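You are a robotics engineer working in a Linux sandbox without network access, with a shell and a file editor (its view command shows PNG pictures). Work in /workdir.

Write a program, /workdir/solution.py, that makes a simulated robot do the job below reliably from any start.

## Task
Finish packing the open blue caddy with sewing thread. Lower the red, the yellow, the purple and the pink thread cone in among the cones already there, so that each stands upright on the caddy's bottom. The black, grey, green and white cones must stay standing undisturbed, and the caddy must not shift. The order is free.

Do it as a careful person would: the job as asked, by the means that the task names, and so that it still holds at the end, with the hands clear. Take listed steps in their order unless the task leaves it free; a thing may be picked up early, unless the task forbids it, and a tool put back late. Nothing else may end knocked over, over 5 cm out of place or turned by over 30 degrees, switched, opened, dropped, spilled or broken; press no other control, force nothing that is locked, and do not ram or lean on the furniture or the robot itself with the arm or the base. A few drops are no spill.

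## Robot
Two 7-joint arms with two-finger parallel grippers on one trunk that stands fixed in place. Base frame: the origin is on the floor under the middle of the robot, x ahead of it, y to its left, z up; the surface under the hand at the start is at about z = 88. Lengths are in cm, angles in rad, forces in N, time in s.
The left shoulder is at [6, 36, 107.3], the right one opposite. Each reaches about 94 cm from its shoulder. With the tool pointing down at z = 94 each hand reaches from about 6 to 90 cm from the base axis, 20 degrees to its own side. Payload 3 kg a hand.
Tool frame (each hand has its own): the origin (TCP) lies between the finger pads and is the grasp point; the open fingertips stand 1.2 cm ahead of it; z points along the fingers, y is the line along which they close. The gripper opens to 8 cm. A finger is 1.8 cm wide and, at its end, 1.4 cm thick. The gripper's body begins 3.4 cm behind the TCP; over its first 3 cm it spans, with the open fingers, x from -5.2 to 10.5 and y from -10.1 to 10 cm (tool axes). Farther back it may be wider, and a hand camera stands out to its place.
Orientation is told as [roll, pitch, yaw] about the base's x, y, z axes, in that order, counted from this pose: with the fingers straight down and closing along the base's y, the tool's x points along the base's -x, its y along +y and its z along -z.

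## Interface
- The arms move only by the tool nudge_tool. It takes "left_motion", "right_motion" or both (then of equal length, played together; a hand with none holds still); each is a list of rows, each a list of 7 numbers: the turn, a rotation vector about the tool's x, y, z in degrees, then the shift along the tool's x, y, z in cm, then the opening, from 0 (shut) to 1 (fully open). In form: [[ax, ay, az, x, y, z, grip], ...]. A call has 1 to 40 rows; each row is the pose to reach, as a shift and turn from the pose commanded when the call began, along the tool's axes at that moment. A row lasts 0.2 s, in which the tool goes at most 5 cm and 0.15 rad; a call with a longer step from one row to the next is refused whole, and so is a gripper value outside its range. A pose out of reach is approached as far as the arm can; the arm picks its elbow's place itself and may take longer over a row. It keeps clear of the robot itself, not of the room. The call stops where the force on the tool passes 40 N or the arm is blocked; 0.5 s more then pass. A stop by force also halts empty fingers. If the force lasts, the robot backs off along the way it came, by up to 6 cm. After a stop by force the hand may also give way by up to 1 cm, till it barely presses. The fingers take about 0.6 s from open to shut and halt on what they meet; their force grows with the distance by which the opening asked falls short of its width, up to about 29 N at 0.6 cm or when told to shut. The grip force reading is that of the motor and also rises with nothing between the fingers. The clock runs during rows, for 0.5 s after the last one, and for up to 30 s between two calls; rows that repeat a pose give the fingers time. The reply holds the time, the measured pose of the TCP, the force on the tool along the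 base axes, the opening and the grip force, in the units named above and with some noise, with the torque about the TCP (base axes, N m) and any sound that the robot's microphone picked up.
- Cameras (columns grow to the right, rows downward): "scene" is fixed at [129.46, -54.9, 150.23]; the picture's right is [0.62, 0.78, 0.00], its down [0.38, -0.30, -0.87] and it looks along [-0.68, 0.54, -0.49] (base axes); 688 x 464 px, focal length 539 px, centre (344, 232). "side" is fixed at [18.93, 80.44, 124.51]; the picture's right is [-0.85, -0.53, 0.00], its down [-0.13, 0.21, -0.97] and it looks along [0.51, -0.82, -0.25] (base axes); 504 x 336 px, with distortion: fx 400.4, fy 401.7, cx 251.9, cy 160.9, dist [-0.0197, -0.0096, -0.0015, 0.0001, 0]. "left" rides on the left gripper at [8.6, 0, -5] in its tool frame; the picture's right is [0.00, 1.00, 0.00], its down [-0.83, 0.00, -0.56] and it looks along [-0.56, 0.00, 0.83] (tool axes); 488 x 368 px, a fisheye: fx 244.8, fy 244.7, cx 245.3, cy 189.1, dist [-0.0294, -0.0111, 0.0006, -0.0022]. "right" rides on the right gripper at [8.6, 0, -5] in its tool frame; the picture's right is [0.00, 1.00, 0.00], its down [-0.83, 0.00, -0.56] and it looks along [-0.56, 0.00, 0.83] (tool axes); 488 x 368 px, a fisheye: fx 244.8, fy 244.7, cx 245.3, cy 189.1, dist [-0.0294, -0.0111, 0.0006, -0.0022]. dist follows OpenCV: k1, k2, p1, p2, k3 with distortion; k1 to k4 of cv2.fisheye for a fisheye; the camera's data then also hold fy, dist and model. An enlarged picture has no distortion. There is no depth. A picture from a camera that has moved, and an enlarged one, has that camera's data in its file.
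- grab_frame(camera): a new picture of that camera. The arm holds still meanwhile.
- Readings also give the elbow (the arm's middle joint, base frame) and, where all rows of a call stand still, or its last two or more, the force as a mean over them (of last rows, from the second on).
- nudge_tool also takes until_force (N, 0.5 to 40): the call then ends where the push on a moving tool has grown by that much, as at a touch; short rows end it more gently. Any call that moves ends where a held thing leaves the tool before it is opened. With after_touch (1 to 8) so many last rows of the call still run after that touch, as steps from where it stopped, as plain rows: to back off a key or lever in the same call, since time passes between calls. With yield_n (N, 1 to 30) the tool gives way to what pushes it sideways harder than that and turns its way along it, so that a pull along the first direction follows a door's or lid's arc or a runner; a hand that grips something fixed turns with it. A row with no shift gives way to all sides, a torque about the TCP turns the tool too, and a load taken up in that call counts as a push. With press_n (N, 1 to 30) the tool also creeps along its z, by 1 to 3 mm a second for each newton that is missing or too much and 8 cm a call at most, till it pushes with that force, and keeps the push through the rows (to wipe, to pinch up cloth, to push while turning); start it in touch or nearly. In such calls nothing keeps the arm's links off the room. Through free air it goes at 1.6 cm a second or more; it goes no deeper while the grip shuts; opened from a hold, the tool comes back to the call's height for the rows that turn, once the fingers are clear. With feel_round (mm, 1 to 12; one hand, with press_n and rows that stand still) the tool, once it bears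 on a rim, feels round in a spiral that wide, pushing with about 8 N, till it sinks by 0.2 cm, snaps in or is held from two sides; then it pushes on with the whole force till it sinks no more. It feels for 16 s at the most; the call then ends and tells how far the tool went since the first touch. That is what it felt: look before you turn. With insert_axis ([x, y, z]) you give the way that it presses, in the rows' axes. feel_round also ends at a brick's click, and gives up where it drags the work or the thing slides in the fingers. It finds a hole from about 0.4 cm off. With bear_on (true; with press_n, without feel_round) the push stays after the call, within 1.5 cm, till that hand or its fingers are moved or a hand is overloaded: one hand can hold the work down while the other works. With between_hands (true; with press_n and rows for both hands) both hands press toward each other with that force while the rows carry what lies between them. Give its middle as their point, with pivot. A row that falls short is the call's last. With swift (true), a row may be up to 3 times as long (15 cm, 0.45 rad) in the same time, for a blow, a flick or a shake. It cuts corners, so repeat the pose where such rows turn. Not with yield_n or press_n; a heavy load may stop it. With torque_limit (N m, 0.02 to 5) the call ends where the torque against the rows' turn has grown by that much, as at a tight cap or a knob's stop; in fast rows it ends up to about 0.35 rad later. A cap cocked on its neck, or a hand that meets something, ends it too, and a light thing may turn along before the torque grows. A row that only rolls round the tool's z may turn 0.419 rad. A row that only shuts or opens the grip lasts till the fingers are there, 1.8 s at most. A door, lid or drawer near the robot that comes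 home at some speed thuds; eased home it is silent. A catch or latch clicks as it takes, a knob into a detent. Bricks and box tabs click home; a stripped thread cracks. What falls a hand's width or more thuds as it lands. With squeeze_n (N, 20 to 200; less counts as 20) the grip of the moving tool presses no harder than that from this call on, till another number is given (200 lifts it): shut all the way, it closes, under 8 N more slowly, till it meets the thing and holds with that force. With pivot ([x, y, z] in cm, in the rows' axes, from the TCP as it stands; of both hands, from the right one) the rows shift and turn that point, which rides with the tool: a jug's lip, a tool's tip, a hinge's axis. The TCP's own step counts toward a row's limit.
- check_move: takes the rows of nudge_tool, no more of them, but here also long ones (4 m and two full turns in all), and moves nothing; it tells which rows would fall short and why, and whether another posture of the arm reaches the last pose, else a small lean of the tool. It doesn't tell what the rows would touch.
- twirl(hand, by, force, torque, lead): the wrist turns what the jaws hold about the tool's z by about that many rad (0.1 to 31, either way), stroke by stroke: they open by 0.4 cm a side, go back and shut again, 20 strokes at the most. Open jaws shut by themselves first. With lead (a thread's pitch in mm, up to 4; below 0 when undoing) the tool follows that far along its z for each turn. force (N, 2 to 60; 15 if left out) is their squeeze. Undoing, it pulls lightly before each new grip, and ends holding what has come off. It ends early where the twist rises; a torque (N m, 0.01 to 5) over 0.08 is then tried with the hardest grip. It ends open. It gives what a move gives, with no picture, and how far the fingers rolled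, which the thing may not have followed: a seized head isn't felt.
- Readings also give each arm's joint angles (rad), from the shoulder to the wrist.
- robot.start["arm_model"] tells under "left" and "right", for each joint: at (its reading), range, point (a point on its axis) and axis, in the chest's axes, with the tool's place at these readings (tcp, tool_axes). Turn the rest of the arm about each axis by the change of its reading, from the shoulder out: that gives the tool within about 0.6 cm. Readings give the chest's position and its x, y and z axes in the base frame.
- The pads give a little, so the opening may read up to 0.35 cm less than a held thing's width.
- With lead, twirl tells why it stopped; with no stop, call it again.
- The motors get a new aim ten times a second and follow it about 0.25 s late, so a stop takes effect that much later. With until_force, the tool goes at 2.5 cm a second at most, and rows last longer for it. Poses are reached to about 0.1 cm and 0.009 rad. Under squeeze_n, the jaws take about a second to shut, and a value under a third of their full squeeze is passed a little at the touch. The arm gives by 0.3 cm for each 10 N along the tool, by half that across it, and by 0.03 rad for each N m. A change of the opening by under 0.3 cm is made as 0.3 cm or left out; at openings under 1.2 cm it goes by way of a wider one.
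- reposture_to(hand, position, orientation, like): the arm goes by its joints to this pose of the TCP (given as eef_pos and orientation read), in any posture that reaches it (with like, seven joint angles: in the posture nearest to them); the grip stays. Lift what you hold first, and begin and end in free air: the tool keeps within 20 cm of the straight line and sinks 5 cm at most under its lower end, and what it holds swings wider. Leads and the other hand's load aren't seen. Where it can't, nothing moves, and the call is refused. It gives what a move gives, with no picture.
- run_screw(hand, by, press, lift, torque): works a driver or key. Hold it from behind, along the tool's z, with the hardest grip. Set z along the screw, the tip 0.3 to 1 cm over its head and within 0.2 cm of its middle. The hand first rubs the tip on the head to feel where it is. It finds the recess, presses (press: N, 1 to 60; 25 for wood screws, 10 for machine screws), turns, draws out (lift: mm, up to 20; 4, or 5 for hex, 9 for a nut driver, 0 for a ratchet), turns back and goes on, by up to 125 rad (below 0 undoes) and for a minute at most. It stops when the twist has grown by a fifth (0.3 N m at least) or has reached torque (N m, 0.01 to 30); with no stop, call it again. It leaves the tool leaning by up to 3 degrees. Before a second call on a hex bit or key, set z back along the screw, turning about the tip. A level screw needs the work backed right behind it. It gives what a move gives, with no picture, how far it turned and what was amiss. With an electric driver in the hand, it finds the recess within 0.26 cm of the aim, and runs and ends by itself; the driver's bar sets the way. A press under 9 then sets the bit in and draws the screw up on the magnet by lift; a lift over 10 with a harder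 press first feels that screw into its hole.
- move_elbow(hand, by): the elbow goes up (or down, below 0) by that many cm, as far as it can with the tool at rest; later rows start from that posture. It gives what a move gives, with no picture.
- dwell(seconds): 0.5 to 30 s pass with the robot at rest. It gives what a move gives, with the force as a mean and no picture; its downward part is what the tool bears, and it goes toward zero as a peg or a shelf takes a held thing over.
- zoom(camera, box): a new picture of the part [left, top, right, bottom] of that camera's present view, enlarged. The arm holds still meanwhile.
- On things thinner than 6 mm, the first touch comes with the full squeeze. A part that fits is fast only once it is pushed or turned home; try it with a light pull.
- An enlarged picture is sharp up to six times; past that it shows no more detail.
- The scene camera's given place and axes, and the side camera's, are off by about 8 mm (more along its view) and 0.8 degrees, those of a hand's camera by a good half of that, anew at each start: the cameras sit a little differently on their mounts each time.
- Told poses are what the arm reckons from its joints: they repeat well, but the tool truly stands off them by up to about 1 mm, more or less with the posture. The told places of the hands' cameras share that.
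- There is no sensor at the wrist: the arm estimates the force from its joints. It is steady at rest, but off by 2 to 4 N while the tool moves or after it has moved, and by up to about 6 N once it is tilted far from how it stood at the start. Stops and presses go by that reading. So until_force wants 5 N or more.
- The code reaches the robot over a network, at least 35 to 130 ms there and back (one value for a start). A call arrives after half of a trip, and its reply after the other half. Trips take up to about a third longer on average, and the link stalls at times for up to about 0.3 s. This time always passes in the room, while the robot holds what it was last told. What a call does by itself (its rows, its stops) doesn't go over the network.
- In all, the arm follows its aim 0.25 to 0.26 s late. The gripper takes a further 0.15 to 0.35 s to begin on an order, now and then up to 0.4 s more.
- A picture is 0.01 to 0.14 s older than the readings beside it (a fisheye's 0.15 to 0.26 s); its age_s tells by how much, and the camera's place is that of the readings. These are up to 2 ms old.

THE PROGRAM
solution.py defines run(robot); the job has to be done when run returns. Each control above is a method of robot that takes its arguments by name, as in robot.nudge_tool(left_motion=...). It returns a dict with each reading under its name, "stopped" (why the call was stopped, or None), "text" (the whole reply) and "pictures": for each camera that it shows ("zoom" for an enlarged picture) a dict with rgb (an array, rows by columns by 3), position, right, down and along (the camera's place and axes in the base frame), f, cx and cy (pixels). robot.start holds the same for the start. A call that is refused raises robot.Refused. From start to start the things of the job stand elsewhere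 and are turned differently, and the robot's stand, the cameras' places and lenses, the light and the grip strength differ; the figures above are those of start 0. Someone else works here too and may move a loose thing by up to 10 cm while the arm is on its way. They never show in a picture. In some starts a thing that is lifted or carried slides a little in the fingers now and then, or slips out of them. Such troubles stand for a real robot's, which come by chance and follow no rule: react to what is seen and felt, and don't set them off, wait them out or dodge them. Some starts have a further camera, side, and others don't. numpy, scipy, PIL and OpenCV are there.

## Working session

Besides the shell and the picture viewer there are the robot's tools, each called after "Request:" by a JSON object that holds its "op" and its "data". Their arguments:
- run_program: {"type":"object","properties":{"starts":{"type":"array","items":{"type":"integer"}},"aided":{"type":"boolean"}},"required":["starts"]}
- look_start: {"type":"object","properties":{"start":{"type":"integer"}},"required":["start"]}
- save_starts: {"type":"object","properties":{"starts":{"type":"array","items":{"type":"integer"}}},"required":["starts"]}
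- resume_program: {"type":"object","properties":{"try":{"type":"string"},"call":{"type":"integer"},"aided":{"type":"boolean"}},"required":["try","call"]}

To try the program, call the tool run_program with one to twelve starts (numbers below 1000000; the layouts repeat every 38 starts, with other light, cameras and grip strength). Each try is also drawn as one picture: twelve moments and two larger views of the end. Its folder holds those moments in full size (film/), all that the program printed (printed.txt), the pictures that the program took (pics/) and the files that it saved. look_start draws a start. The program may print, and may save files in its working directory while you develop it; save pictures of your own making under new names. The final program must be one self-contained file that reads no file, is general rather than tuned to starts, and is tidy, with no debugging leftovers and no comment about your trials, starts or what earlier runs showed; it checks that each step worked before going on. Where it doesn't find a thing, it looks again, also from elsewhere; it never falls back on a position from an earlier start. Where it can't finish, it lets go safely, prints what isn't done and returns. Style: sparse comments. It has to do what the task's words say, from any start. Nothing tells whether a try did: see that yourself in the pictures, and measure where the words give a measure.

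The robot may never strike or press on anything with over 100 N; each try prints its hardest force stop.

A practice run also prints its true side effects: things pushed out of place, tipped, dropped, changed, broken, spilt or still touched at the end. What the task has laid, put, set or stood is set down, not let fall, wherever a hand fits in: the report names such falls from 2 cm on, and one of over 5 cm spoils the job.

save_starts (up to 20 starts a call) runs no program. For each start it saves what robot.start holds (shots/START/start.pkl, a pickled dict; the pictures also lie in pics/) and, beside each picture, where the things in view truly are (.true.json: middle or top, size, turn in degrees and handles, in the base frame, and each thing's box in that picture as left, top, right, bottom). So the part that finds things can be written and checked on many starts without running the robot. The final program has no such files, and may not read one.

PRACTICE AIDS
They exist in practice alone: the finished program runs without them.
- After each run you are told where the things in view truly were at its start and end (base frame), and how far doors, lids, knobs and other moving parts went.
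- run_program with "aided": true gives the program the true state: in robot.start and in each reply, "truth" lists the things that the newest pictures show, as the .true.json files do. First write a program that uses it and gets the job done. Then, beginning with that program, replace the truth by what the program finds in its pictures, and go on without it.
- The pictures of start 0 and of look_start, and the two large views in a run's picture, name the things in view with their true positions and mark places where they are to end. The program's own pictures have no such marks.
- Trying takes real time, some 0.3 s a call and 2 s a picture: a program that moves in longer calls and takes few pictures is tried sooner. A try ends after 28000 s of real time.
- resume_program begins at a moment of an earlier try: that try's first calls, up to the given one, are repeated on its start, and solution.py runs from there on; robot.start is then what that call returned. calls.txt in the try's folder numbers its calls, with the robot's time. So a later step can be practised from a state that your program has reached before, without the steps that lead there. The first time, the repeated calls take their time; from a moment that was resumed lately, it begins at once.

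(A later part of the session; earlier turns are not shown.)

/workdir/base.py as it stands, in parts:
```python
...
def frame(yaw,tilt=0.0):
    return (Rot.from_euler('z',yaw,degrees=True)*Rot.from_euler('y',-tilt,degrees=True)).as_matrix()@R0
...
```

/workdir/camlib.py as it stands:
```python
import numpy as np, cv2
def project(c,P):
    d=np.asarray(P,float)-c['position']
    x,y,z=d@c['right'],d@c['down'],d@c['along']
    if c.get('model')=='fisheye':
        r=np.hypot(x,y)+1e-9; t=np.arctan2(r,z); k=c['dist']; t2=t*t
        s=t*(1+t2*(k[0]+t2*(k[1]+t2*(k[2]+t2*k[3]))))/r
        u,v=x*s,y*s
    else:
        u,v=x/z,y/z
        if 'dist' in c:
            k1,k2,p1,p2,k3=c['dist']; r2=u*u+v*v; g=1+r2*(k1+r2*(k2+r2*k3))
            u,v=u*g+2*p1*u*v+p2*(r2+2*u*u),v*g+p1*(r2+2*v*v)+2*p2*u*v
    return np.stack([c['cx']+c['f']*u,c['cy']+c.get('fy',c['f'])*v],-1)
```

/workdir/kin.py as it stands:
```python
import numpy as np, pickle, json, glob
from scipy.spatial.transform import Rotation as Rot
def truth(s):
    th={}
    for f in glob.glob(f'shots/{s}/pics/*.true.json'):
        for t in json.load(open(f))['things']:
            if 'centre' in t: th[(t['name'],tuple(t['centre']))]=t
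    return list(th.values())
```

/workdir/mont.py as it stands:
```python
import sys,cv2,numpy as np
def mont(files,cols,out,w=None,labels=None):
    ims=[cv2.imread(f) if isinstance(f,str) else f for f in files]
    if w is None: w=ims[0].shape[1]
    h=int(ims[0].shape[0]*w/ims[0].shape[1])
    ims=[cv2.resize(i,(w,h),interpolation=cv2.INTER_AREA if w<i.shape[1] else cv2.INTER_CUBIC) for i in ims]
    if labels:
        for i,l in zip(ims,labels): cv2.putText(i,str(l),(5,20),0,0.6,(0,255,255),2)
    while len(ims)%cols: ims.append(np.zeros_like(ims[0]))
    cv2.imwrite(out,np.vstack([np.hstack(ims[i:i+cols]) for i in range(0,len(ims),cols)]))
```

```bash
cd /workdir; d=$(ls -d runs/*start20 | tail -1); sed -e 's/ q \[[^]]*\]//' $d/printed.txt | cut -c1-230 | head -120; python3 -c "
from mont import *
import glob
mont(sorted(glob.glob('$d/pics/0[1-9]*.png')),3,'v/a.png',650)"
```

```text
1.8 left [49.94, 42.0, 118.03] [-0.004, 0.0, -0.003] F [1.9, -1.4, 0.1] op 8.0 0.0 None []
4.0 right [63.39, -28.25, 110.08] [0.0, 0.0, 0.0] F [0.2, 1.7, 0.3] op 8.0 0.1 None []
     cone [63.4, -28.3, 93.7] 0 4.0 [88.0, 99.5]
5.6 right [63.46, -28.3, 101.88] [0.0, 0.0, 0.0] F [-0.8, 0.9, 1.5] op 8.0 0.0 None []
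     cone [63.4, -28.3, 93.7] 0 4.0 [88.0, 99.5]
6.4 right [63.36, -28.37, 102.03] [0.0, 0.0, 0.0] F [1.2, 0.5, -0.2] op 8.0 0.0 None []
     cone [63.4, -28.3, 93.7] 0 4.0 [88.0, 99.5]
7.6 right [63.38, -28.23, 97.2] [0.0, 0.0, 0.0] F [0.2, -0.1, 1.8] op 8.0 0.0 None []
     cone [63.4, -28.3, 93.7] 0 4.0 [88.0, 99.5]
9.3 right [63.39, -28.27, 97.22] [0.0, 0.0, 0.0] F [0.1, -0.2, 2.1] op 4.84 44.3 None []
11.4 right [63.37, -28.27, 103.94] [0.0, 0.0, 0.0] F [0.1, 2.9, -1.8] op 4.84 44.0 None []
     cone [63.4, -28.3, 100.5] 0 4.0 [94.7, 106.2]
12.8 right [63.4, -28.3, 111.06] [0.0, 0.0, -0.002] F [-0.8, 0.1, -2.9] op 4.84 44.1 None []
15.2 right [69.27, -2.05, 110.99] [0.0, -0.002, -0.002] F [0.3, -0.6, -0.2] op 4.84 44.0 None []
17.2 right [69.33, -1.94, 97.94] [0.0, 0.0, -0.002] F [-0.6, 0.5, 1.5] op 4.84 43.8 None []
20.6 right [75.83, -1.97, 98.07] [0.0, 0.0, 0.007] F [-0.2, 0.5, -0.4] op 4.84 43.9 None []
     cone [75.8, -2.0, 94.6] 0 5.0 [88.8, 100.4]
[[69.3, -2.0, 93.0]]
21.4 right [76.1, -2.0, 97.96] [0.0, 0.002, 0.0] F [0.5, -0.4, -0.4] op 4.84 43.8 None []
     cone [76.1, -2.0, 94.5] 0 5.0 [88.7, 100.2]
[[69.3, -2.0, 93.0]]
22.2 right [76.21, -2.03, 97.99] [0.0, 0.0, -0.002] F [0.6, 0.3, -2.1] op 4.84 43.9 None []
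     cone [76.2, -2.0, 94.5] 0 4.0 [88.8, 100.3]
[[69.3, -2.0, 93.0]]
23.0 right [76.29, -1.94, 97.96] [0.0, 0.0, -0.002] F [-0.1, 1.5, -0.4] op 4.84 44.0 None []
     cone [76.3, -2.0, 94.5] 0 4.0 [88.7, 100.3]
[[69.3, -2.0, 93.0]]
23.8 right [76.55, -2.04, 98.11] [0.0, 0.0, -0.002] F [-1.0, 1.3, -1.5] op 4.84 43.9 None []
     cone [76.5, -2.1, 94.6] 0 4.0 [88.9, 100.4]
[[69.3, -2.0, 93.0]]
24.6 right [76.64, -1.97, 97.99] [0.0, 0.0, -0.002] F [1.0, 1.3, -0.6] op 4.84 43.4 None []
     cone [76.6, -2.0, 94.5] 0 4.0 [88.8, 100.3]
[[69.3, -2.0, 93.0]]
25.4 right [76.8, -2.04, 97.94] [0.0, 0.0, 0.009] F [-0.1, 2.4, 0.8] op 4.84 43.5 None []
     cone [76.8, -2.1, 94.5] 0 5.0 [88.7, 100.2]
[[69.3, -2.0, 93.0]]
26.2 right [76.96, -1.97, 98.0] [0.0, 0.0, -0.002] F [0.9, 0.2, 0.4] op 4.84 44.1 None []
     cone [76.9, -2.0, 94.5] 0 4.0 [88.8, 100.3]
[[69.3, -2.0, 93.0]]
27.1 right [77.06, -1.98, 98.0] [0.0, 0.001, -0.002] F [-1.0, 0.6, -0.4] op 4.84 43.8 None []
     cone [77.0, -2.0, 94.5] 0 4.0 [88.8, 100.3]
[[69.3, -2.0, 93.0]]
27.9 right [77.24, -2.07, 98.01] [0.0, 0.004, 0.0] F [-1.3, 1.6, -1.2] op 4.84 44.0 None []
     cone [77.2, -2.1, 94.5] 1 4.0 [88.7, 100.3]
[[69.3, -2.0, 93.0]]
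28.8 right [75.83, -1.97, 98.01] [0.0, -0.008, 0.0] F [-0.2, 1.7, -0.3] op 4.84 43.7 None []
30.8 right [75.83, 1.4, 97.8] [0.0, 0.004, 0.0] F [0.3, -0.4, -0.4] op 4.84 43.9 None []
     cone [75.7, 1.4, 94.3] 1 4.0 [88.5, 100.1]
     cone [75.8, 8.5, 94.1] 0 180.0 [88.4, 99.9]
31.6 right [75.85, 1.54, 97.72] [0.0, 0.004, -0.002] F [0.2, -0.2, -0.4] op 4.84 43.8 None []
     cone [75.7, 1.5, 94.3] 2 4.0 [88.4, 100.1]
     cone [75.8, 8.5, 94.1] 0 180.0 [88.4, 99.9]
32.5 right [75.8, 1.7, 97.8] [-0.002, -0.007, -0.002] F [0.9, 0.6, -0.5] op 4.84 44.1 None []
     cone [75.8, 1.7, 94.3] 1 4.0 [88.5, 100.1]
     cone [75.8, 8.5, 94.1] 0 180.0 [88.4, 99.9]
33.3 right [75.68, 1.91, 97.87] [0.0, 0.005, 0.007] F [0.0, 0.5, 0.3] op 4.84 43.8 None []
     cone [75.6, 1.9, 94.4] 2 5.0 [88.6, 100.2]
     cone [75.8, 8.5, 94.1] 0 180.0 [88.4, 99.9]
34.1 right [75.84, 1.93, 97.82] [0.005, -0.003, 0.0] F [0.4, 0.4, 0.4] op 4.84 43.1 None []
     cone [75.8, 1.9, 94.4] 1 4.0 [88.5, 100.2]
     cone [75.8, 8.5, 94.1] 0 180.0 [88.4, 99.9]
35.0 right [75.83, 2.18, 97.74] [-0.007, -0.002, 0.0] F [0.9, 0.9, -1.1] op 4.84 43.9 None []
     cone [75.8, 2.1, 94.3] 1 4.0 [88.4, 100.1]
     cone [75.8, 8.5, 94.1] 0 -180.0 [88.4, 99.9]
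35.8 right [75.78, 2.32, 97.89] [0.0, 0.004, 0.0] F [0.9, -0.3, -1.1] op 4.84 44.1 None []
     cone [75.7, 2.3, 94.4] 1 4.0 [88.6, 100.2]
     cone [75.8, 8.6, 94.2] 0 -179.0 [88.4, 99.9]
36.6 right [75.82, 2.43, 97.7] [0.005, -0.002, -0.002] F [1.9, -0.7, 0.4] op 4.84 43.3 None []
     cone [75.7, 2.4, 94.2] 1 4.0 [88.4, 100.0]
     cone [75.8, 8.7, 94.1] 0 -178.0 [88.4, 99.9]
37.4 right [75.81, 2.66, 97.89] [0.002, 0.002, 0.0] F [-0.2, 1.5, -0.4] op 4.84 43.8 None []
     cone [75.7, 2.6, 94.4] 1 4.0 [88.6, 100.2]
     cone [75.8, 8.9, 94.1] 0 -177.0 [88.4, 99.9]
38.2 right [75.8, 2.65, 97.74] [-0.007, -0.004, 0.0] F [1.1, 1.6, -1.3] op 4.84 44.0 None []
     cone [75.7, 2.6, 94.3] 1 4.0 [88.4, 100.1]
     cone [75.8, 8.9, 94.1] 0 -177.0 [88.4, 99.9]
39.1 right [75.78, 2.92, 97.88] [0.003, 0.0, 0.0] F [-1.0, -1.6, 0.0] op 4.84 43.6 None []
     cone [75.7, 2.9, 94.4] 1 4.0 [88.6, 100.2]
     cone [75.9, 8.9, 94.2] 0 -177.0 [88.4, 99.9]
40.8 right [69.24, -2.03, 97.9] [0.002, 0.002, 0.0] F [1.3, 0.7, -1.4] op 4.84 43.8 None []
42.4 right [69.32, -1.94, 97.65] [0.0, 0.002, 0.0] F [1.7, 0.4, 1.8] op 4.84 44.1 stopped in row 5 (right hand): the force on the tool changed by as much as was asked; the commanded pose now lies on the row's line, as far along as
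43.5 right [69.31, -1.94, 97.65] [0.0, 0.002, 0.0] F [1.7, 0.4, 2.0] op 5.64 0.2 None []
45.8 right [69.3, -2.03, 111.99] [0.001, 0.002, 0.0] F [1.8, 2.3, -0.7] op 5.64 0.0 None []
47.0 right [69.29, -2.03, 112.03] [0.001, 0.002, 0.0] F [1.3, 1.6, -0.5] op 8.0 0.1 None []
50.6 right [69.32, -1.99, 111.94] [0.002, 0.004, 1.749] F [-0.2, 0.2, 0.0] op 8.0 0.1 None []
54.5 right [65.32, -4.04, 113.0] [-0.002, 0.604, -2.796] F [2.6, -0.5, 1.8] op 8.0 0.0 None []
```

View /workdir/v/a.png

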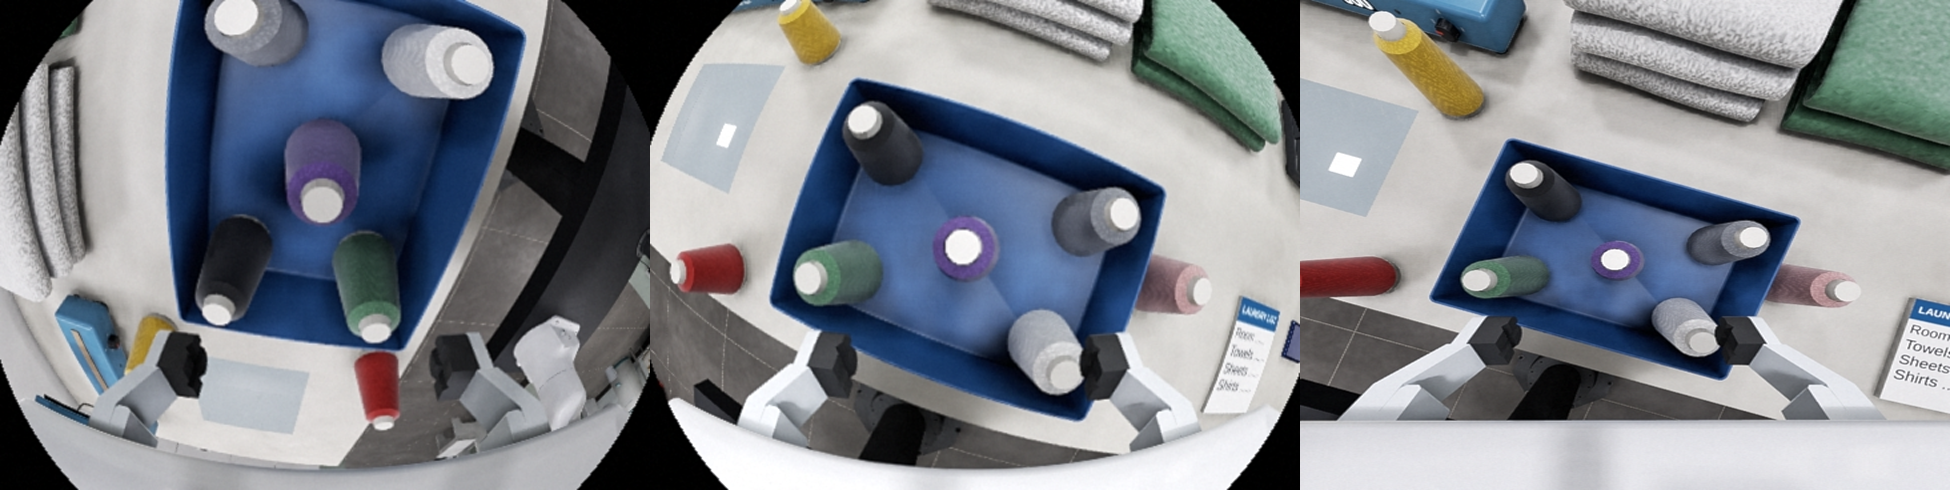

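```bash
cd /workdir; cat > hm.py <<'E'
import pickle
from camlib import *
from mont import mont
exec(open('base.py').read())
def box(x0,x1,y0,y1,z0,z1,x0b=None,x1b=None):
    x0b=x0 if x0b is None else x0b; x1b=x1 if x1b is None else x1b
    V=np.array([[x0,y0,z0],[x1,y0,z0],[x1,y1,z0],[x0,y1,z0],[x0b,y0,z1],[x1b,y0,z1],[x1b,y1,z1],[x0b,y1,z1]])
    return [(V[a],V[b]) for a,b in [(0,1),(1,2),(2,3),(3,0),(4,5),(5,6),(6,7),(7,4),(0,4),(1,5),(2,6),(3,7)]]
E=box(-1.9,1.9,-10.1,10.1,-3.4,-10,-3.0,3.0)+box(-5.2,-2.9,-2.1,2.1,-3.4,-7.6)+box(-.9,.9,4,5.4,1.2,-.7)+box(-.9,.9,-5.4,-4,1.2,-.7)+box(-1,1,-6.6,-5.4,-2.4,-3.4)+box(-1,1,5.4,6.6,-2.4,-3.4)
ims=[]
for f,yaw,p in [('001_y0',0,[75.12,-24.99,111.98]),('003_y90',90,[75,-25.04,112.05]),('005_y-90',-90,[74.99,-25.08,111.98]),('004_y-45',-45,[75.02,-24.93,112.])]:
    c=pickle.load(open(f'runs/003_start1/{f}.pkl','rb'))['pictures']['zoom']
    im=cv2.resize(c['rgb'][...,::-1],None,fx=2,fy=2,interpolation=cv2.INTER_CUBIC)
    R=frame(yaw); off=np.array([9.,11.5])
    pr=lambda P: tuple(((project(c,np.array(p)+R@P)+off)*2).astype(int).tolist())
    for a,b in E: cv2.line(im,pr(a),pr(b),(0,255,0),1)
    cv2.circle(im,pr(np.array([9.3,0,-6.0])),int(2.2*1634/98*2),(0,0,255),1)
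    ims.append(im[200:900,250:1150].copy())
mont(ims,2,'v/a.png')
E
python3 hm.py; grep -o '{"name": "bag sealer arm[^}]*}' shots/5/pics/*.true.json | head -2
```

```text
shots/5/pics/000_left.true.json:{"name": "bag sealer arm", "centre": [102.0, 40.7, 103.9], "handles": [[102.0, 30.5, 109.9]], "moves": "turns", "axis": [1.0, 0.0, 0.0], "pivot": [102.0, 63.0, 96.5], "now": -0.0, "shut_open": [0.0, 18.0], "box": [245, 291, 394, 378]}
shots/5/pics/000_right.true.json:{"name": "bag sealer arm", "centre": [102.0, 40.7, 103.9], "handles": [[102.0, 30.5, 109.9]], "moves": "turns", "axis": [1.0, 0.0, 0.0], "pivot": [102.0, 63.0, 96.5], "now": -0.0, "shut_open": [0.0, 18.0], "box": [443, 257, 490, 326]}
```

View /workdir/v/a.png

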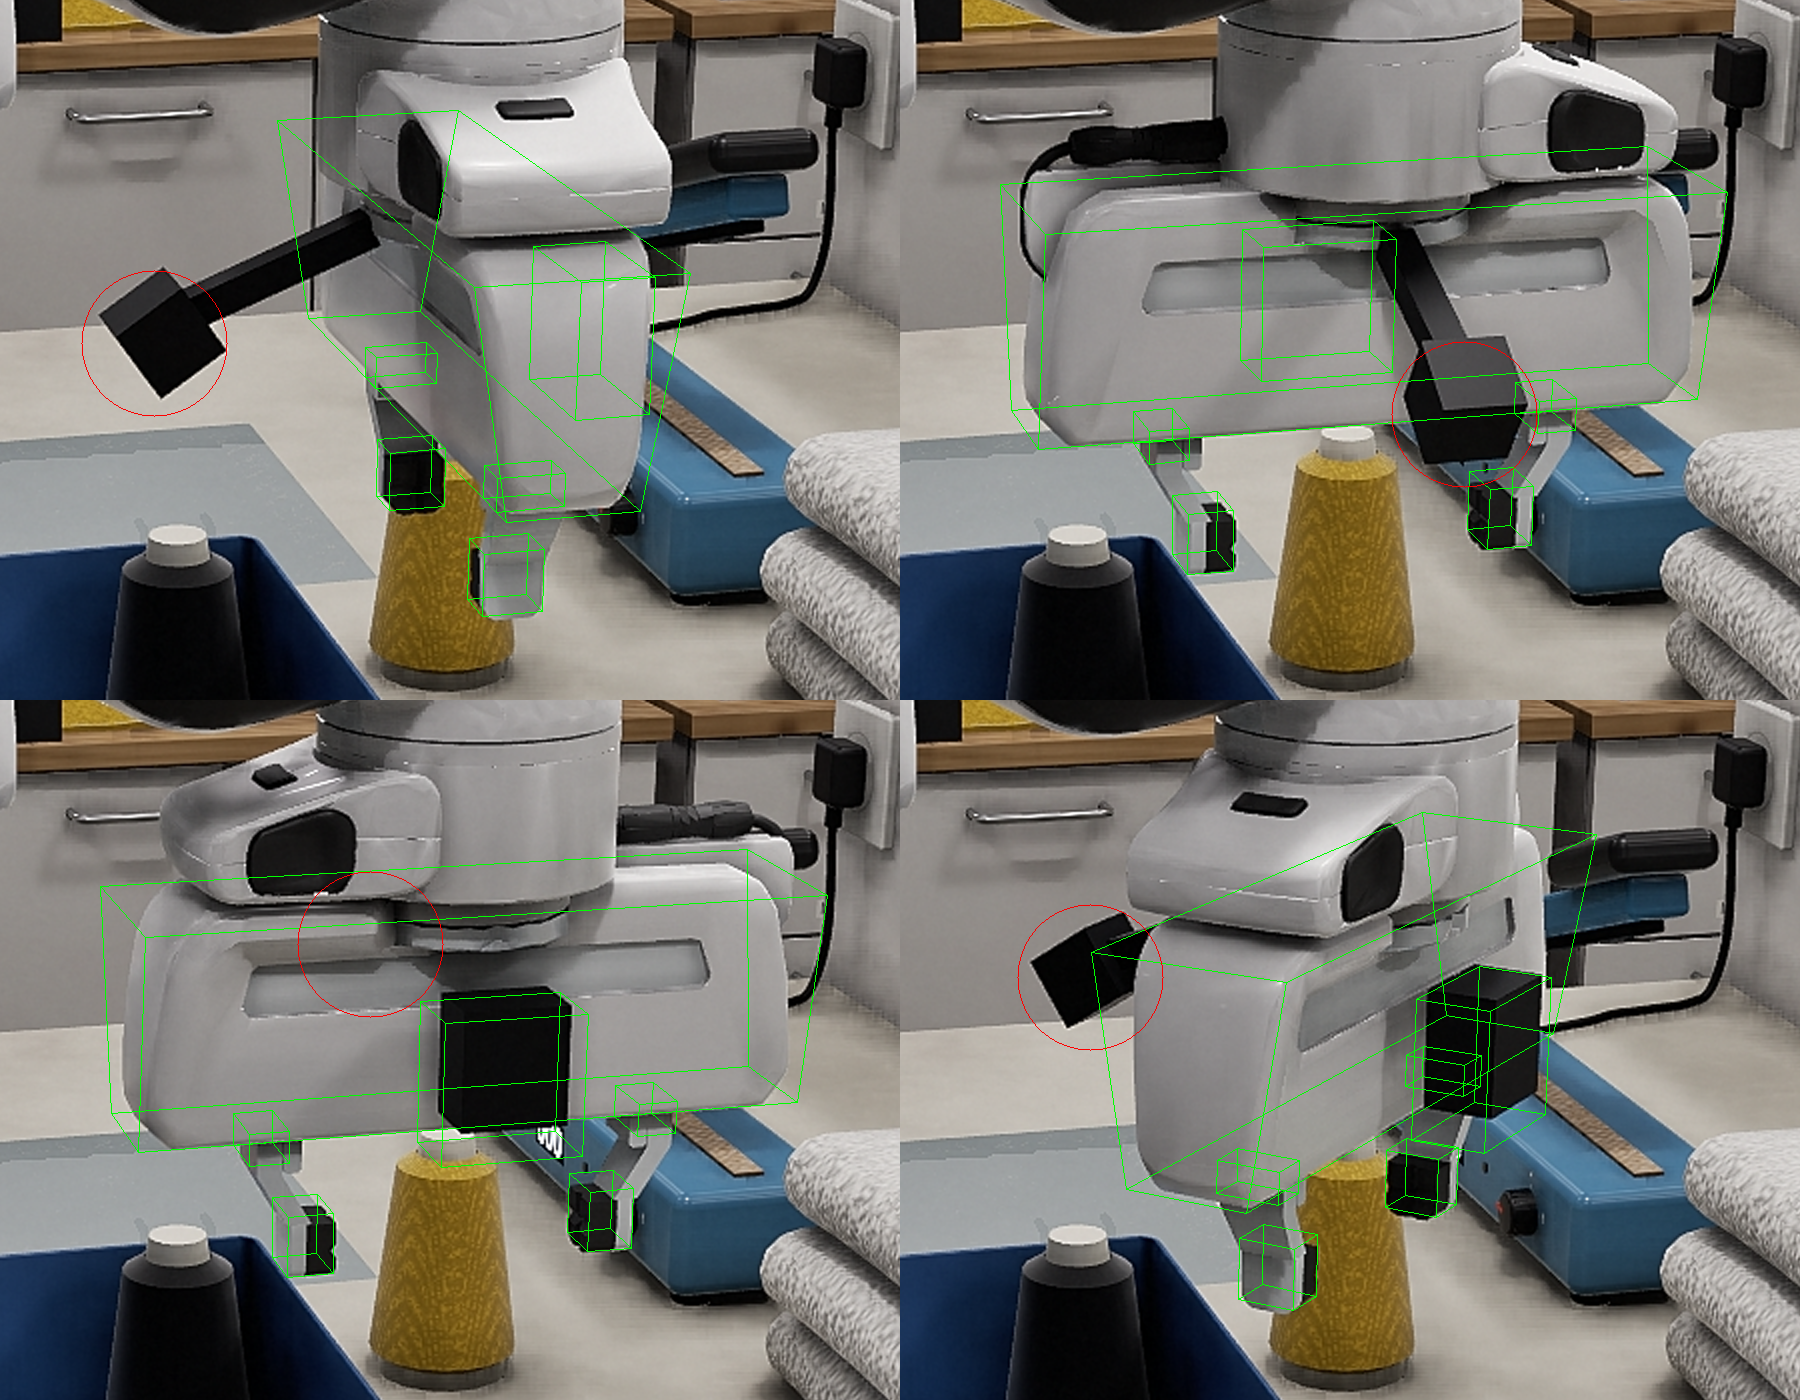

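```bash
cd /workdir; mkdir -p src; cat > src/p1_geom.py <<'E'
"""Stand the four loose thread cones in the blue caddy. Lengths in cm, angles in degrees."""
from collections import namedtuple

import cv2
import numpy as np
from scipy import ndimage
from scipy.optimize import least_squares, minimize
from scipy.spatial.transform import Rotation

LOOSE = ("red", "yellow", "purple", "pink")
UP = np.array([0.0, 0.0, 1.0])

TABLE = 88.0
CONE_HEIGHT, CONE_RADIUS, CORE_RADIUS = 11.5, 3.2, 1.15
CADDY_HALF = np.array([11.0, 15.0])
CADDY_WALL, CADDY_RIM, CADDY_FLOOR = 0.3, TABLE + 10.0, TABLE + 0.4
CARRY = TABLE + 23.5

SIDE = {"left": 1, "right": -1}
SHOULDER = {hand: np.array([6.0, 36.0 * side, 107.3]) for hand, side in SIDE.items()}
ARM_LENGTH, WRIST_BACK, WRIST_OFFSET = 71.3, 20.7, 8.8
FULL_OPENING, RELEASE_OPENING = 8.0, 5.7
MIN_CLEARANCE = 0.3

# A positive lean points the fingers along the yaw direction, which lowers the hand's camera.
Pose = namedtuple("Pose", "point yaw lean")
Plan = namedtuple("Plan", "score hand colour goal lean depth pick_yaw place_yaw")


# ---------------------------------------------------------------- geometry

def unit(v):
    return v / (np.linalg.norm(v, axis=-1, keepdims=True) + 1e-12)


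def heading(angle):
    return np.array([np.cos(np.radians(angle)), np.sin(np.radians(angle)), 0.0])


def bearing(v):
    return float(np.degrees(np.arctan2(v[1], v[0])))


def at_height(point, z):
    return np.array([point[0], point[1], z])


def apart(a, b):
    return float(np.hypot(a[0] - b[0], a[1] - b[1]))


def tool_axes(yaw, lean):
    ahead, c, s = heading(yaw), np.cos(np.radians(lean)), np.sin(np.radians(lean))
    return np.column_stack([-c * ahead - s * UP, heading(yaw + 90), s * ahead - c * UP])


def wrist_centre(hand, point, axes):
    flange = point - WRIST_BACK * axes[:, 2]
    back = SHOULDER[hand] - flange
    return flange + WRIST_OFFSET * unit(back - (back @ axes[:, 2]) * axes[:, 2])


def within_reach(hand, point, axes):
    """The point, drawn in toward the shoulder as far as the arm's length demands."""
    inward = unit(at_height(SHOULDER[hand] - point, 0.0))
    for _ in range(8):
        excess = np.linalg.norm(wrist_centre(hand, point, axes) - SHOULDER[hand]) - ARM_LENGTH
        if excess < 0.01:
            break
        point = point + excess * inward
    return point


def hand_shape(opening):
    """Spheres (x, y, z, radius) in tool axes that cover the hand."""
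    across = np.linspace(-10.1, 10.1, 27)
    spheres = [(x, y, -3.4, 0) for x in (-1.7, -0.6, 0.6, 1.7) for y in across]
    spheres += [(s * x, y, z, 0) for s in (-1, 1) for y in across
                for x, z in ((2.1, -5), (2.5, -7), (3.0, -9), (3.7, -11))]
    spheres += [(x, y, z, 0) for x in (-5.2, -3.6) for y in np.linspace(-2, 2, 6) for z in (-4.1, -6.2, -8.4)]
    spheres += [(x, s * (opening / 2 + y), z, 0) for x in (-0.9, 0, 0.9) for s in (-1, 1)
                for y, z in ((0, 1.2), (1.4, 1.2), (1.4, -0.7), (2.0, -1.5), (2.6, -2.4))]
    spheres += [(9.3, 0, -6, 2.1), (6.5, 0, -8, 0.8), (4.5, 0, -9, 0.8), (0, 0, -15, 4.6), (0, 0, -21, 5.2)]
    return np.array(spheres, float)


SHAPES = {opening: hand_shape(opening) for opening in (FULL_OPENING, RELEASE_OPENING)}
FOOT_RING = np.array([CONE_RADIUS * heading(a) for a in range(0, 360, 10)])


def arm_spheres(hand, point, axes, opening):
    shape = SHAPES[opening]
    wrist = wrist_centre(hand, point, axes)
    forearm = wrist + np.arange(0, 31, 6)[:, None] * unit(SHOULDER[hand] - wrist)
    return np.vstack([point + shape[:, :3] @ axes.T, forearm]), np.r_[shape[:, 3], np.full(len(forearm), 6.2)]


def cone_distance(points, foot):
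    r, z = np.hypot(*(points[:, :2] - foot[:2]).T), points[:, 2] - foot[2]
    side = r - np.minimum(CONE_RADIUS, 3.4 - 0.116 * z)
    thread = np.maximum.reduce([side, 0.52 * (r - 2.24) + 0.855 * (z - 10.0), z - 10.55])
    return np.minimum(thread, np.maximum(r - 1.3, z - CONE_HEIGHT))


class Caddy:
    """Its own x runs along the short side."""

    def __init__(self, x, y, yaw):
        self.centre, self.yaw = np.array([x, y, CADDY_FLOOR]), yaw
        self.axes = np.column_stack([heading(yaw), heading(yaw + 90)])

    def local(self, points):
        return (points - self.centre) @ self.axes

    def world(self, local, z):
        return at_height(self.centre, z) + np.asarray(local) @ self.axes.T

    def outside(self, points):
        """Level distance from the outer faces, negative within."""
        d = np.abs(self.local(points)) - CADDY_HALF
        return np.linalg.norm(np.maximum(d, 0), axis=-1) + np.minimum(d.max(axis=-1), 0)

    def distance(self, points):
        aside = np.abs(self.outside(points) + CADDY_WALL / 2) - CADDY_WALL / 2
        return np.maximum(aside, points[:, 2] - CADDY_RIM)


class Bench:
    """What is known of the things on the counter; cones are kept by the middle of their foot."""

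    def __init__(self):
        self.caddy = None
        self.fixed = []
        self.cones = {}

    def feet(self, without=None):
        return self.fixed + [foot for colour, foot in self.cones.items() if colour != without]

    def packed(self, colour):
        return colour in self.cones and self.caddy.outside(self.cones[colour]) < -2.0

    def clearance(self, points, radii, without):
        low = points[:, 2] - radii < CADDY_FLOOR + CONE_HEIGHT + 1.5
        if not low.any():
            return 1.5
        points, radii = points[low], radii[low]
        distances = [cone_distance(points, foot) for foot in self.feet(without)]
        return float((np.min(distances + [self.caddy.distance(points)], axis=0) - radii).min())

    def back_edge(self):
        """Unmapped things may stand farther back than the things of the job."""
        wall = self.caddy.centre[0] + np.abs(self.caddy.axes[0]) @ CADDY_HALF
        return max([wall] + [foot[0] + CONE_RADIUS for foot in self.feet()]) + 2.0


# ---------------------------------------------------------------- planning

def nearer_hand(point):
    return min(SIDE, key=lambda hand: apart(point, SHOULDER[hand]))


def lay_out(bench, hands, reach_scale):
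    """A place in the caddy for each of these hands: wide gaps all round, but not too far to reach."""
    caddy = bench.caddy
    taken = caddy.local(np.array([foot for foot in bench.feet() if caddy.outside(foot) < 0]).reshape(-1, 3))
    shoulders = caddy.local(np.array([SHOULDER[hand] for hand in hands]))
    room = CADDY_HALF - CADDY_WALL - CONE_RADIUS
    pairs = np.triu_indices(len(hands), 1)

    def cost(values):
        spots = values.reshape(-1, 2)
        to_taken = np.linalg.norm(spots[:, None] - taken, axis=2).ravel()
        mutual = np.linalg.norm(spots[pairs[0]] - spots[pairs[1]], axis=1)
        gaps = np.r_[(room - np.abs(spots)).ravel(), np.r_[to_taken, mutual] - 2 * CONE_RADIUS]
        stretch = np.linalg.norm(spots - shoulders, axis=1)
        return np.logaddexp.reduce(np.r_[-gaps / 0.3, (stretch - reach_scale) / 1.5])

    guesses = np.random.default_rng(0).uniform(-1, 1, (24, len(hands), 2)) * room * 0.8
    best = min((minimize(cost, guess.ravel()) for guess in guesses), key=lambda result: result.fun)
    return [caddy.world(spot, CADDY_FLOOR) for spot in best.x.reshape(-1, 2)]


def column_clearance(bench, hand, colour, foot, yaw, lean, depth, opening):
    """Least clearance of arm and cone between the carrying height and the cone standing at foot."""
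    axes = tool_axes(yaw, lean)
    grasp = foot + (CONE_HEIGHT - depth) * UP
    if apart(within_reach(hand, grasp, axes), grasp) > 0.02:
        return -np.inf
    straight = apart(within_reach(hand, at_height(grasp, CARRY), axes), grasp) < 0.02
    least = np.inf
    for z in [grasp[2]] if straight else np.linspace(grasp[2], CARRY, 7):
        point = within_reach(hand, at_height(grasp, z), axes)
        ring = point - grasp + foot + FOOT_RING
        least = min(least, bench.clearance(*arm_spheres(hand, point, axes, opening), colour),
                    bench.clearance(ring, np.zeros(len(ring)), colour))
    return least


def best_yaw(bench, hand, colour, foot, lean, depth, opening):
    """(score, yaw) of the best way to turn the hand about a cone that stands at foot."""
    outward = bearing(foot - SHOULDER[hand])
    if abs(lean) <= 5:
        turns = range(-90, 181, 15)
    else:
        turns = range(-40, 41, 10) if lean > 0 else range(140, 196, 10)
    best = (-np.inf, outward)
    for turn in turns:
        yaw = outward - SIDE[hand] * turn
        clearance = column_clearance(bench, hand, colour, foot, yaw, lean, depth, opening)
        if clearance >= MIN_CLEARANCE:
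            farthest = foot[0] + (SHAPES[opening][:-2] @ np.r_[tool_axes(yaw, lean)[0], 1]).max()
            askew = abs(turn - 180 * (lean < 0))
            score = -2 * np.exp(-clearance / 0.5) - 0.002 * askew - 0.15 * max(0, farthest - bench.back_edge())
            best = max(best, (score, yaw))
    return best


def plan_move(bench, hand, colour, goal):
    """The best single grasp that takes a cone to the goal, or None. The lean stays, so the cone stays upright."""
    best = None
    for lean in sorted(range(-50, 56, 5), key=abs):
        for depth in (2.4, 1.8):
            own = 0.5 * depth - 0.012 * abs(lean) - 0.15 * (lean < 0)
            if best and own < best.score:
                continue
            place = best_yaw(bench, hand, colour, goal, lean, depth, RELEASE_OPENING)
            if place[0] == -np.inf:
                continue
            pick = best_yaw(bench, hand, colour, bench.cones[colour], lean, depth, FULL_OPENING)
            score = own + pick[0] + place[0]
            if score > (best.score if best else -np.inf):
                best = Plan(score, hand, colour, goal, lean, depth, pick[1], place[1])
    return best
E
cat > tplan.py <<'E'
import time,sys
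exec(open('src/p1_geom.py').read())
from kin import truth
RS=float(sys.argv[1])
for s in ([int(a) for a in sys.argv[2:]] or range(38)):
    T=truth(s); cones=[t['centre'] for t in T if t['name']=='thread cone']
    b=Bench(); b.fixed=[at_height(c,CADDY_FLOOR) for c in cones if c[2]>94]; c=np.mean(b.fixed,0); b.caddy=Caddy(c[0],c[1],0)
    loose=sorted([at_height(c,TABLE) for c in cones if c[2]<94],key=lambda p:-p[1])
    b.cones={n:p for n,p in zip('ABCD',loose)}
    t=time.time(); out=[]
    todo=list(b.cones)
    while todo:
        hands=[nearer_hand(b.cones[c]) for c in todo]
        spots=lay_out(b,hands,RS)
        i=max(range(len(todo)),key=lambda i:apart(spots[i],SHOULDER[hands[i]]))
        plans=[p for p in (plan_move(b,hands[i],c,spots[i]) for c,h in zip(todo,hands) if h==hands[i]) if p]
        if not plans:
            c=todo[i]; out.append(f'RELAY {c} {b.cones[c][:2]} spot {b.caddy.local(spots[i]).round(1)}'); b.cones[c]=spots[i]; todo.remove(c); continue
        p=max(plans,key=lambda p:p.score)
        c1=column_clearance(b,p.hand,p.colour,b.cones[p.colour],p.pick_yaw,p.lean,p.depth,FULL_OPENING); c2=column_clearance(b,p.hand,p.colour,p.goal,p.place_yaw,p.lean,p.depth,RELEASE_OPENING)
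        out.append(f'{p.hand[0]}{b.caddy.local(p.goal).round(1)} l{p.lean} d{p.depth} y{p.pick_yaw:.0f}/{p.place_yaw:.0f} c{c1:.1f}/{c2:.1f} s{p.score:.1f}')
        b.cones[p.colour]=p.goal; todo.remove(p.colour)
    print(s,round(b.caddy.centre[0]),f'{time.time()-t:.0f}s',' | '.join(out),flush=True)
E
OMP_NUM_THREADS=1 python3 tplan.py 97
```

```text
0 62 3s r[ 5.9 -0. ] l0 d2.4 y-5/29 c9.9/1.5 s1.1 | l[-0.   5.7] l0 d2.4 y-65/-15 c2.2/1.7 s1.0 | l[-5.9 -0. ] l20 d2.4 y-2/-27 c1.5/1.3 s0.7 | r[-0.  -5.7] l0 d2.4 y4/87 c4.5/1.5 s1.0
1 68 4s r[ 5.9 -0. ] l0 d2.4 y8/27 c2.5/1.2 s1.0 | l[0.  5.7] l0 d2.4 y-7/-13 c5.6/1.7 s1.1 | r[-0.  -5.7] l-40 d1.8 y184/175 c1.5/0.7 s-0.4 | l[-5.9 -0. ] l20 d2.4 y-11/-34 c1.5/1.0 s0.6
2 84 3s l[5.8 0.1] l45 d2.4 y-14/-2 c14.1/1.1 s0.4 | r[ 0.  -5.7] l-20 d2.4 y197/173 c12.5/1.5 s0.7 | l[-0.   5.7] l15 d2.4 y6/-9 c1.5/0.8 s0.5 | r[-5.9  0. ] l10 d2.4 y55/29 c1.6/1.1 s0.7
3 80 4s r[ 5.9 -0. ] l20 d2.4 y44/39 c1.9/1.2 s0.6 | l[-5.9  0. ] l-10 d2.4 y-191/-213 c1.5/1.2 s0.7 | r[0.  5.7] l10 d2.4 y19/14 c1.4/1.5 s0.8 | r[-0.  -5.7] l-30 d2.4 y153/177 c1.5/0.6 s-0.3
4 81 3s r[ 5.8 -0. ] l25 d2.4 y9/33 c8.4/0.8 s0.5 | l[0.  5.7] l10 d2.4 y-27/-3 c11.5/1.5 s0.9 | r[-0.  -5.7] l5 d2.4 y-0/6 c9.1/1.0 s0.9 | l[-5.9 -0. ] l15 d2.4 y-7/-29 c3.5/1.3 s0.9
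5 85 3s r[ 5.6 -0.2] l45 d2.4 y-9/2 c12.6/1.2 s0.4 | l[-0.   5.7] l-20 d2.4 y-177/-182 c21.7/1.2 s0.6 | r[-0.1 -5.8] l15 d2.4 y12/10 c11.9/0.8 s0.6 | l[-5.8 -0. ] l25 d2.4 y-4/-27 c7.5/1.2 s0.7
6 75 3s r[ 5.9 -0. ] l5 d2.4 y-0/37 c3.3/1.3 s1.0 | l[-0.   5.7] l0 d2.4 y-19/-13 c3.7/1.5 s1.1 | l[-5.9 -0. ] l10 d2.4 y-6/-24 c8.6/1.2 s0.9 | r[-0.  -5.7] l0 d2.4 y2/19 c2.5/1.0 s0.9
7 84 3s l[5.8 0.1] l45 d2.4 y2/-1 c3.5/1.2 s0.4 | r[ 0.  -5.7] l-20 d2.4 y190/173 c1.7/1.5 s0.6 | l[-0.   5.7] l10 d2.4 y-49/-9 c0.9/1.1 s0.4 | r[-5.9  0. ] l15 d2.4 y55/28 c2.5/1.3 s0.8
8 75 4s l[-0.   5.7] l10 d2.4 y-19/-2 c7.0/1.5 s0.9 | l[-5.9  0. ] l10 d2.4 y-5/-28 c21.6/1.2 s0.9 | r[5.9 0. ] l0 d2.4 y21/-28 c4.8/1.4 s1.0 | r[-0.  -5.7] l15 d2.4 y-9/4 c1.5/0.8 s0.5
9 73 3s l[5.9 0. ] l10 d2.4 y-4/-34 c2.5/1.5 s0.9 | r[ 0.  -5.7] l0 d2.4 y61/12 c2.5/1.7 s1.0 | r[-5.9  0. ] l5 d2.4 y-18/-27 c1.5/1.6 s0.7 | l[-0.   5.7] l0 d2.4 y-9/-22 c2.0/1.0 s0.9
10 85 4s r[ 5.7 -0.2] l45 d2.4 y2/2 c2.4/1.2 s0.4 | l[0.  5.7] l-20 d2.4 y-189/-172 c21.7/1.3 s0.6 | r[-0.1 -5.8] l15 d2.4 y-8/10 c18.8/0.8 s0.6 | l[-5.8 -0. ] l25 d2.4 y1/-28 c14.2/1.2 s0.7
11 79 3s r[ 5.9 -0. ] l15 d2.4 y26/40 c6.6/1.2 s0.8 | l[-0.   5.7] l10 d2.4 y-14/-7 c3.8/1.5 s0.9 | l[-5.9 -0. ] l10 d2.4 y-14/-33 c1.4/1.1 s0.7 | r[-0.  -5.7] l0 d2.4 y2/93 c2.5/1.5 s0.9
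12 79 3s r[ 5.9 -0. ] l15 d2.4 y15/40 c5.2/1.2 s0.8 | l[-0.   5.7] l10 d2.4 y-22/-7 c11.7/1.3 s0.9 | l[-5.9 -0. ] l25 d2.4 y-7/-33 c7.4/1.0 s0.6 | r[-0.  -5.7] l0 d2.4 y82/93 c1.7/1.5 s0.7
13 80 4s r[ 5.9 -0. ] l15 d2.4 y16/39 c5.9/1.3 s0.8 | l[-0.   5.7] l-20 d2.4 y-178/-178 c22.1/1.4 s0.6 | l[-5.9  0. ] l35 d1.8 y-4/-33 c1.5/0.8 s0.0 | r[-0.  -5.7] l5 d2.4 y1/91 c2.3/1.4 s0.9
14 84 3s r[ 5.8 -0.1] l45 d2.4 y-6/2 c8.5/1.1 s0.4 | l[0.  5.7] l-20 d2.4 y-194/-173 c9.9/1.5 s0.7 | r[-0.  -5.7] l10 d2.4 y8/10 c2.2/1.0 s0.8 | l[-5.9 -0. ] l20 d2.4 y5/-28 c1.5/1.3 s0.7
15 64 3s r[ 5.9 -0. ] l0 d2.4 y9/28 c2.5/1.4 s1.1 | l[-0.   5.7] l0 d2.4 y-78/-14 c2.5/1.7 s1.0 | r[-0.  -5.7] l-40 d1.8 y190/176 c8.3/0.7 s-0.3 | l[-5.9 -0. ] l15 d2.4 y-1/-26 c1.5/1.3 s0.8
16 83 4s r[ 5.8 -0. ] l45 d2.4 y17/-1 c5.8/1.2 s0.4 | l[-0.   5.7] l-20 d2.4 y-196/-176 c2.9/1.3 s0.6 | l[-5.9 -0. ] l20 d2.4 y-5/-31 c1.5/1.2 s0.7 | r[-0.  -5.7] l10 d2.4 y-9/7 c1.5/1.1 s0.7
17 75 3s r[ 5.9 -0. ] l10 d2.4 y-7/34 c17.5/1.5 s1.0 | l[0.  5.7] l0 d2.4 y-15/-11 c5.9/1.5 s1.1 | l[-5.9 -0. ] l15 d2.4 y-9/-32 c1.5/1.0 s0.7 | r[-0.  -5.7] l0 d2.4 y10/22 c2.5/1.0 s0.9
18 75 4s l[-0.   5.7] l-20 d2.4 y-197/-174 c14.2/1.5 s0.6 | l[-5.9  0. ] l15 d2.4 y-10/-30 c1.5/1.3 s0.7 | r[5.9 0. ] l0 d2.4 y-4/-30 c2.1/1.5 s1.0 | r[-0.  -5.7] l-20 d2.4 y156/181 c1.5/1.0 s-0.1
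19 66 2s r[ 5.9 -0. ] l0 d2.4 y2/27 c7.2/1.3 s1.0 | l[0.  5.7] l0 d2.4 y5/-14 c10.0/1.7 s1.1 | r[-0.  -5.7] l0 d2.4 y7/85 c2.5/1.3 s0.9 | l[-5.9 -0. ] l0 d2.4 y-20/-35 c2.1/1.0 s0.9
20 69 3s r[ 5.9 -0. ] l0 d2.4 y8/26 c2.5/1.1 s1.0 | l[0.  5.7] l0 d2.4 y-10/-12 c4.5/1.7 s1.1 | r[-0.  -5.7] l0 d2.4 y71/24 c2.5/1.0 s0.8 | l[-5.9 -0. ] l10 d2.4 y-6/-23 c1.5/1.2 s0.8
21 82 3s r[ 5.8 -0. ] l25 d2.4 y7/40 c2.7/1.0 s0.5 | l[-0.   5.7] l-20 d2.4 y-206/-176 c9.1/1.5 s0.7 | l[-5.9 -0. ] l15 d2.4 y-14/-32 c1.7/1.0 s0.7 | r[-0.  -5.7] l10 d2.4 y3/7 c1.5/1.1 s0.7
22 68 3s l[5.9 0. ] l10 d2.4 y-7/-36 c3.4/1.5 s1.0 | r[ 0.  -5.7] l0 d2.4 y10/13 c2.9/1.7 s1.1 | r[-5.9  0. ] l0 d2.4 y48/35 c2.5/1.0 s0.9 | l[-0.   5.7] l15 d2.4 y-1/-4 c1.5/0.8 s0.5
23 75 4s l[-0.   5.7] l5 d2.4 y-46/0 c3.4/1.5 s0.9 | r[5.9 0. ] l5 d2.4 y21/50 c2.7/0.9 s0.8 | l[-5.9  0. ] l0 d2.4 y-8/-36 c11.0/1.0 s0.9 | r[-0.  -5.7] l10 d2.4 y-3/7 c1.5/1.1 s0.7
24 79 4s r[ 5.9 -0. ] l15 d2.4 y3/40 c10.7/1.2 s0.8 | l[-0.   5.7] l10 d2.4 y-25/-7 c12.2/1.5 s0.9 | l[-5.9 -0. ] l5 d2.4 y-63/-33 c2.0/1.0 s0.8 | r[-0.  -5.7] l0 d2.4 y4/93 c2.5/1.5 s0.9
25 83 3s r[ 5.8 -0.1] l45 d2.4 y8/2 c8.3/1.0 s0.4 | l[0.  5.7] l-15 d2.4 y-191/-183 c4.0/1.3 s0.7 | r[-0.  -5.7] l10 d2.4 y50/10 c1.7/1.1 s0.7 | l[-5.9 -0. ] l10 d2.4 y-10/-28 c4.2/1.2 s0.9
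26 67 3s r[ 5.9 -0. ] l0 d2.4 y8/27 c2.5/1.2 s0.9 | l[0.  5.7] l0 d2.4 y10/-13 c14.5/1.7 s1.1 | r[-0.  -5.7] l0 d2.4 y2/25 c6.1/1.0 s0.9 | l[-5.9 -0. ] l0 d2.4 y-13/-35 c1.9/1.0 s0.9
27 83 4s r[ 5.8 -0.1] l45 d2.4 y16/2 c10.1/1.0 s0.3 | l[0.  5.7] l-15 d2.4 y-201/-173 c1.8/1.4 s0.6 | r[-0.  -5.7] l10 d2.4 y2/10 c5.7/1.1 s0.8 | l[-5.9 -0. ] l30 d2.4 y-2/-28 c1.5/0.9 s0.4
28 82 4s l[5.8 0. ] l30 d2.4 y-14/-2 c2.9/0.8 s0.4 | r[ 0.  -5.7] l-15 d2.4 y188/174 c2.5/1.5 s0.7 | l[-0.   5.7] l10 d2.4 y-38/-10 c2.5/1.1 s0.7 | r[-5.9  0. ] l50 d1.8 y-2/-1 c1.5/0.8 s-0.2
29 75 4s l[-0.   5.7] l10 d2.4 y-22/-3 c12.0/1.3 s0.9 | l[-5.9  0. ] l10 d2.4 y-10/-28 c12.5/1.2 s0.9 | r[5.9 0. ] l0 d2.4 y-4/-29 c2.5/1.5 s1.0 | r[-0.  -5.7] l15 d2.4 y-9/3 c1.5/0.8 s0.5
30 81 4s r[ 5.8 -0. ] l30 d2.4 y-11/3 c2.7/0.8 s0.4 | l[0.  5.7] l10 d2.4 y-15/-3 c9.7/1.5 s0.9 | r[-0.  -5.7] l10 d2.4 y-10/11 c22.2/1.1 s0.8 | l[-5.9 -0. ] l5 d2.4 y-7/-29 c3.9/1.0 s0.9
31 85 4s r[ 5.6 -0.2] l45 d2.4 y25/2 c4.5/1.2 s0.4 | l[-0.   5.7] l-20 d2.4 y-207/-182 c7.3/1.2 s0.6 | r[-0.1 -5.8] l15 d2.4 y5/10 c2.7/0.8 s0.6 | l[-5.8 -0. ] l30 d2.4 y-0/-27 c1.5/0.9 s0.4
32 90 3s RELAY C [ 93.1 -26.7] spot [ 3.5 -0.2] | l[-0.1  6.5] l-40 d1.8 y-207/-171 c14.2/0.7 s-0.3 | r[-0.1 -6.7] l-35 d2.4 y185/168 c6.9/0.5 s-0.2 | l[-5.5 -0.1] l25 d2.4 y-7/-26 c1.5/1.2 s0.6
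33 75 4s r[ 5.9 -0. ] l5 d2.4 y3/37 c2.3/1.3 s0.9 | l[-0.   5.7] l0 d2.4 y-26/-13 c4.7/1.5 s1.1 | l[-5.9 -0. ] l20 d2.4 y-3/-34 c1.5/1.0 s0.6 | r[-0.  -5.7] l15 d2.4 y-7/9 c1.5/0.8 s0.5
34 67 3s r[ 5.9 -0. ] l0 d2.4 y0/27 c8.4/1.2 s1.0 | l[0.  5.7] l0 d2.4 y-14/-13 c2.5/1.7 s1.1 | r[-0.  -5.7] l-20 d2.4 y202/185 c1.5/1.0 s-0.1 | l[-5.9 -0. ] l20 d2.4 y3/-34 c18.6/1.0 s0.7
35 84 3s r[ 5.7 -0.2] l45 d2.4 y26/2 c8.4/1.1 s0.4 | l[0.  5.7] l-20 d2.4 y-193/-172 c14.4/1.5 s0.7 | r[-0.1 -5.8] l15 d2.4 y-5/10 c1.5/0.8 s0.5 | l[-5.9 -0. ] l25 d2.4 y-2/-28 c10.4/1.2 s0.7
36 66 3s r[ 5.9 -0. ] l0 d2.4 y11/27 c2.5/1.3 s1.0 | l[0.  5.7] l0 d2.4 y-12/-13 c2.6/1.7 s1.1 | r[-0.  -5.7] l5 d2.4 y2/10 c1.5/1.0 s0.7 | l[-5.9 -0. ] l15 d2.4 y1/-25 c1.5/1.2 s0.7
37 64 3s r[ 5.9 -0. ] l0 d2.4 y6/28 c2.9/1.4 s1.1 | l[-0.   5.7] l0 d2.4 y6/-14 c18.2/1.7 s1.1 | r[-0.  -5.7] l0 d2.4 y-20/86 c2.5/1.4 s0.9 | l[-5.9 -0. ] l15 d2.4 y-8/-26 c7.1/1.3 s0.9
```

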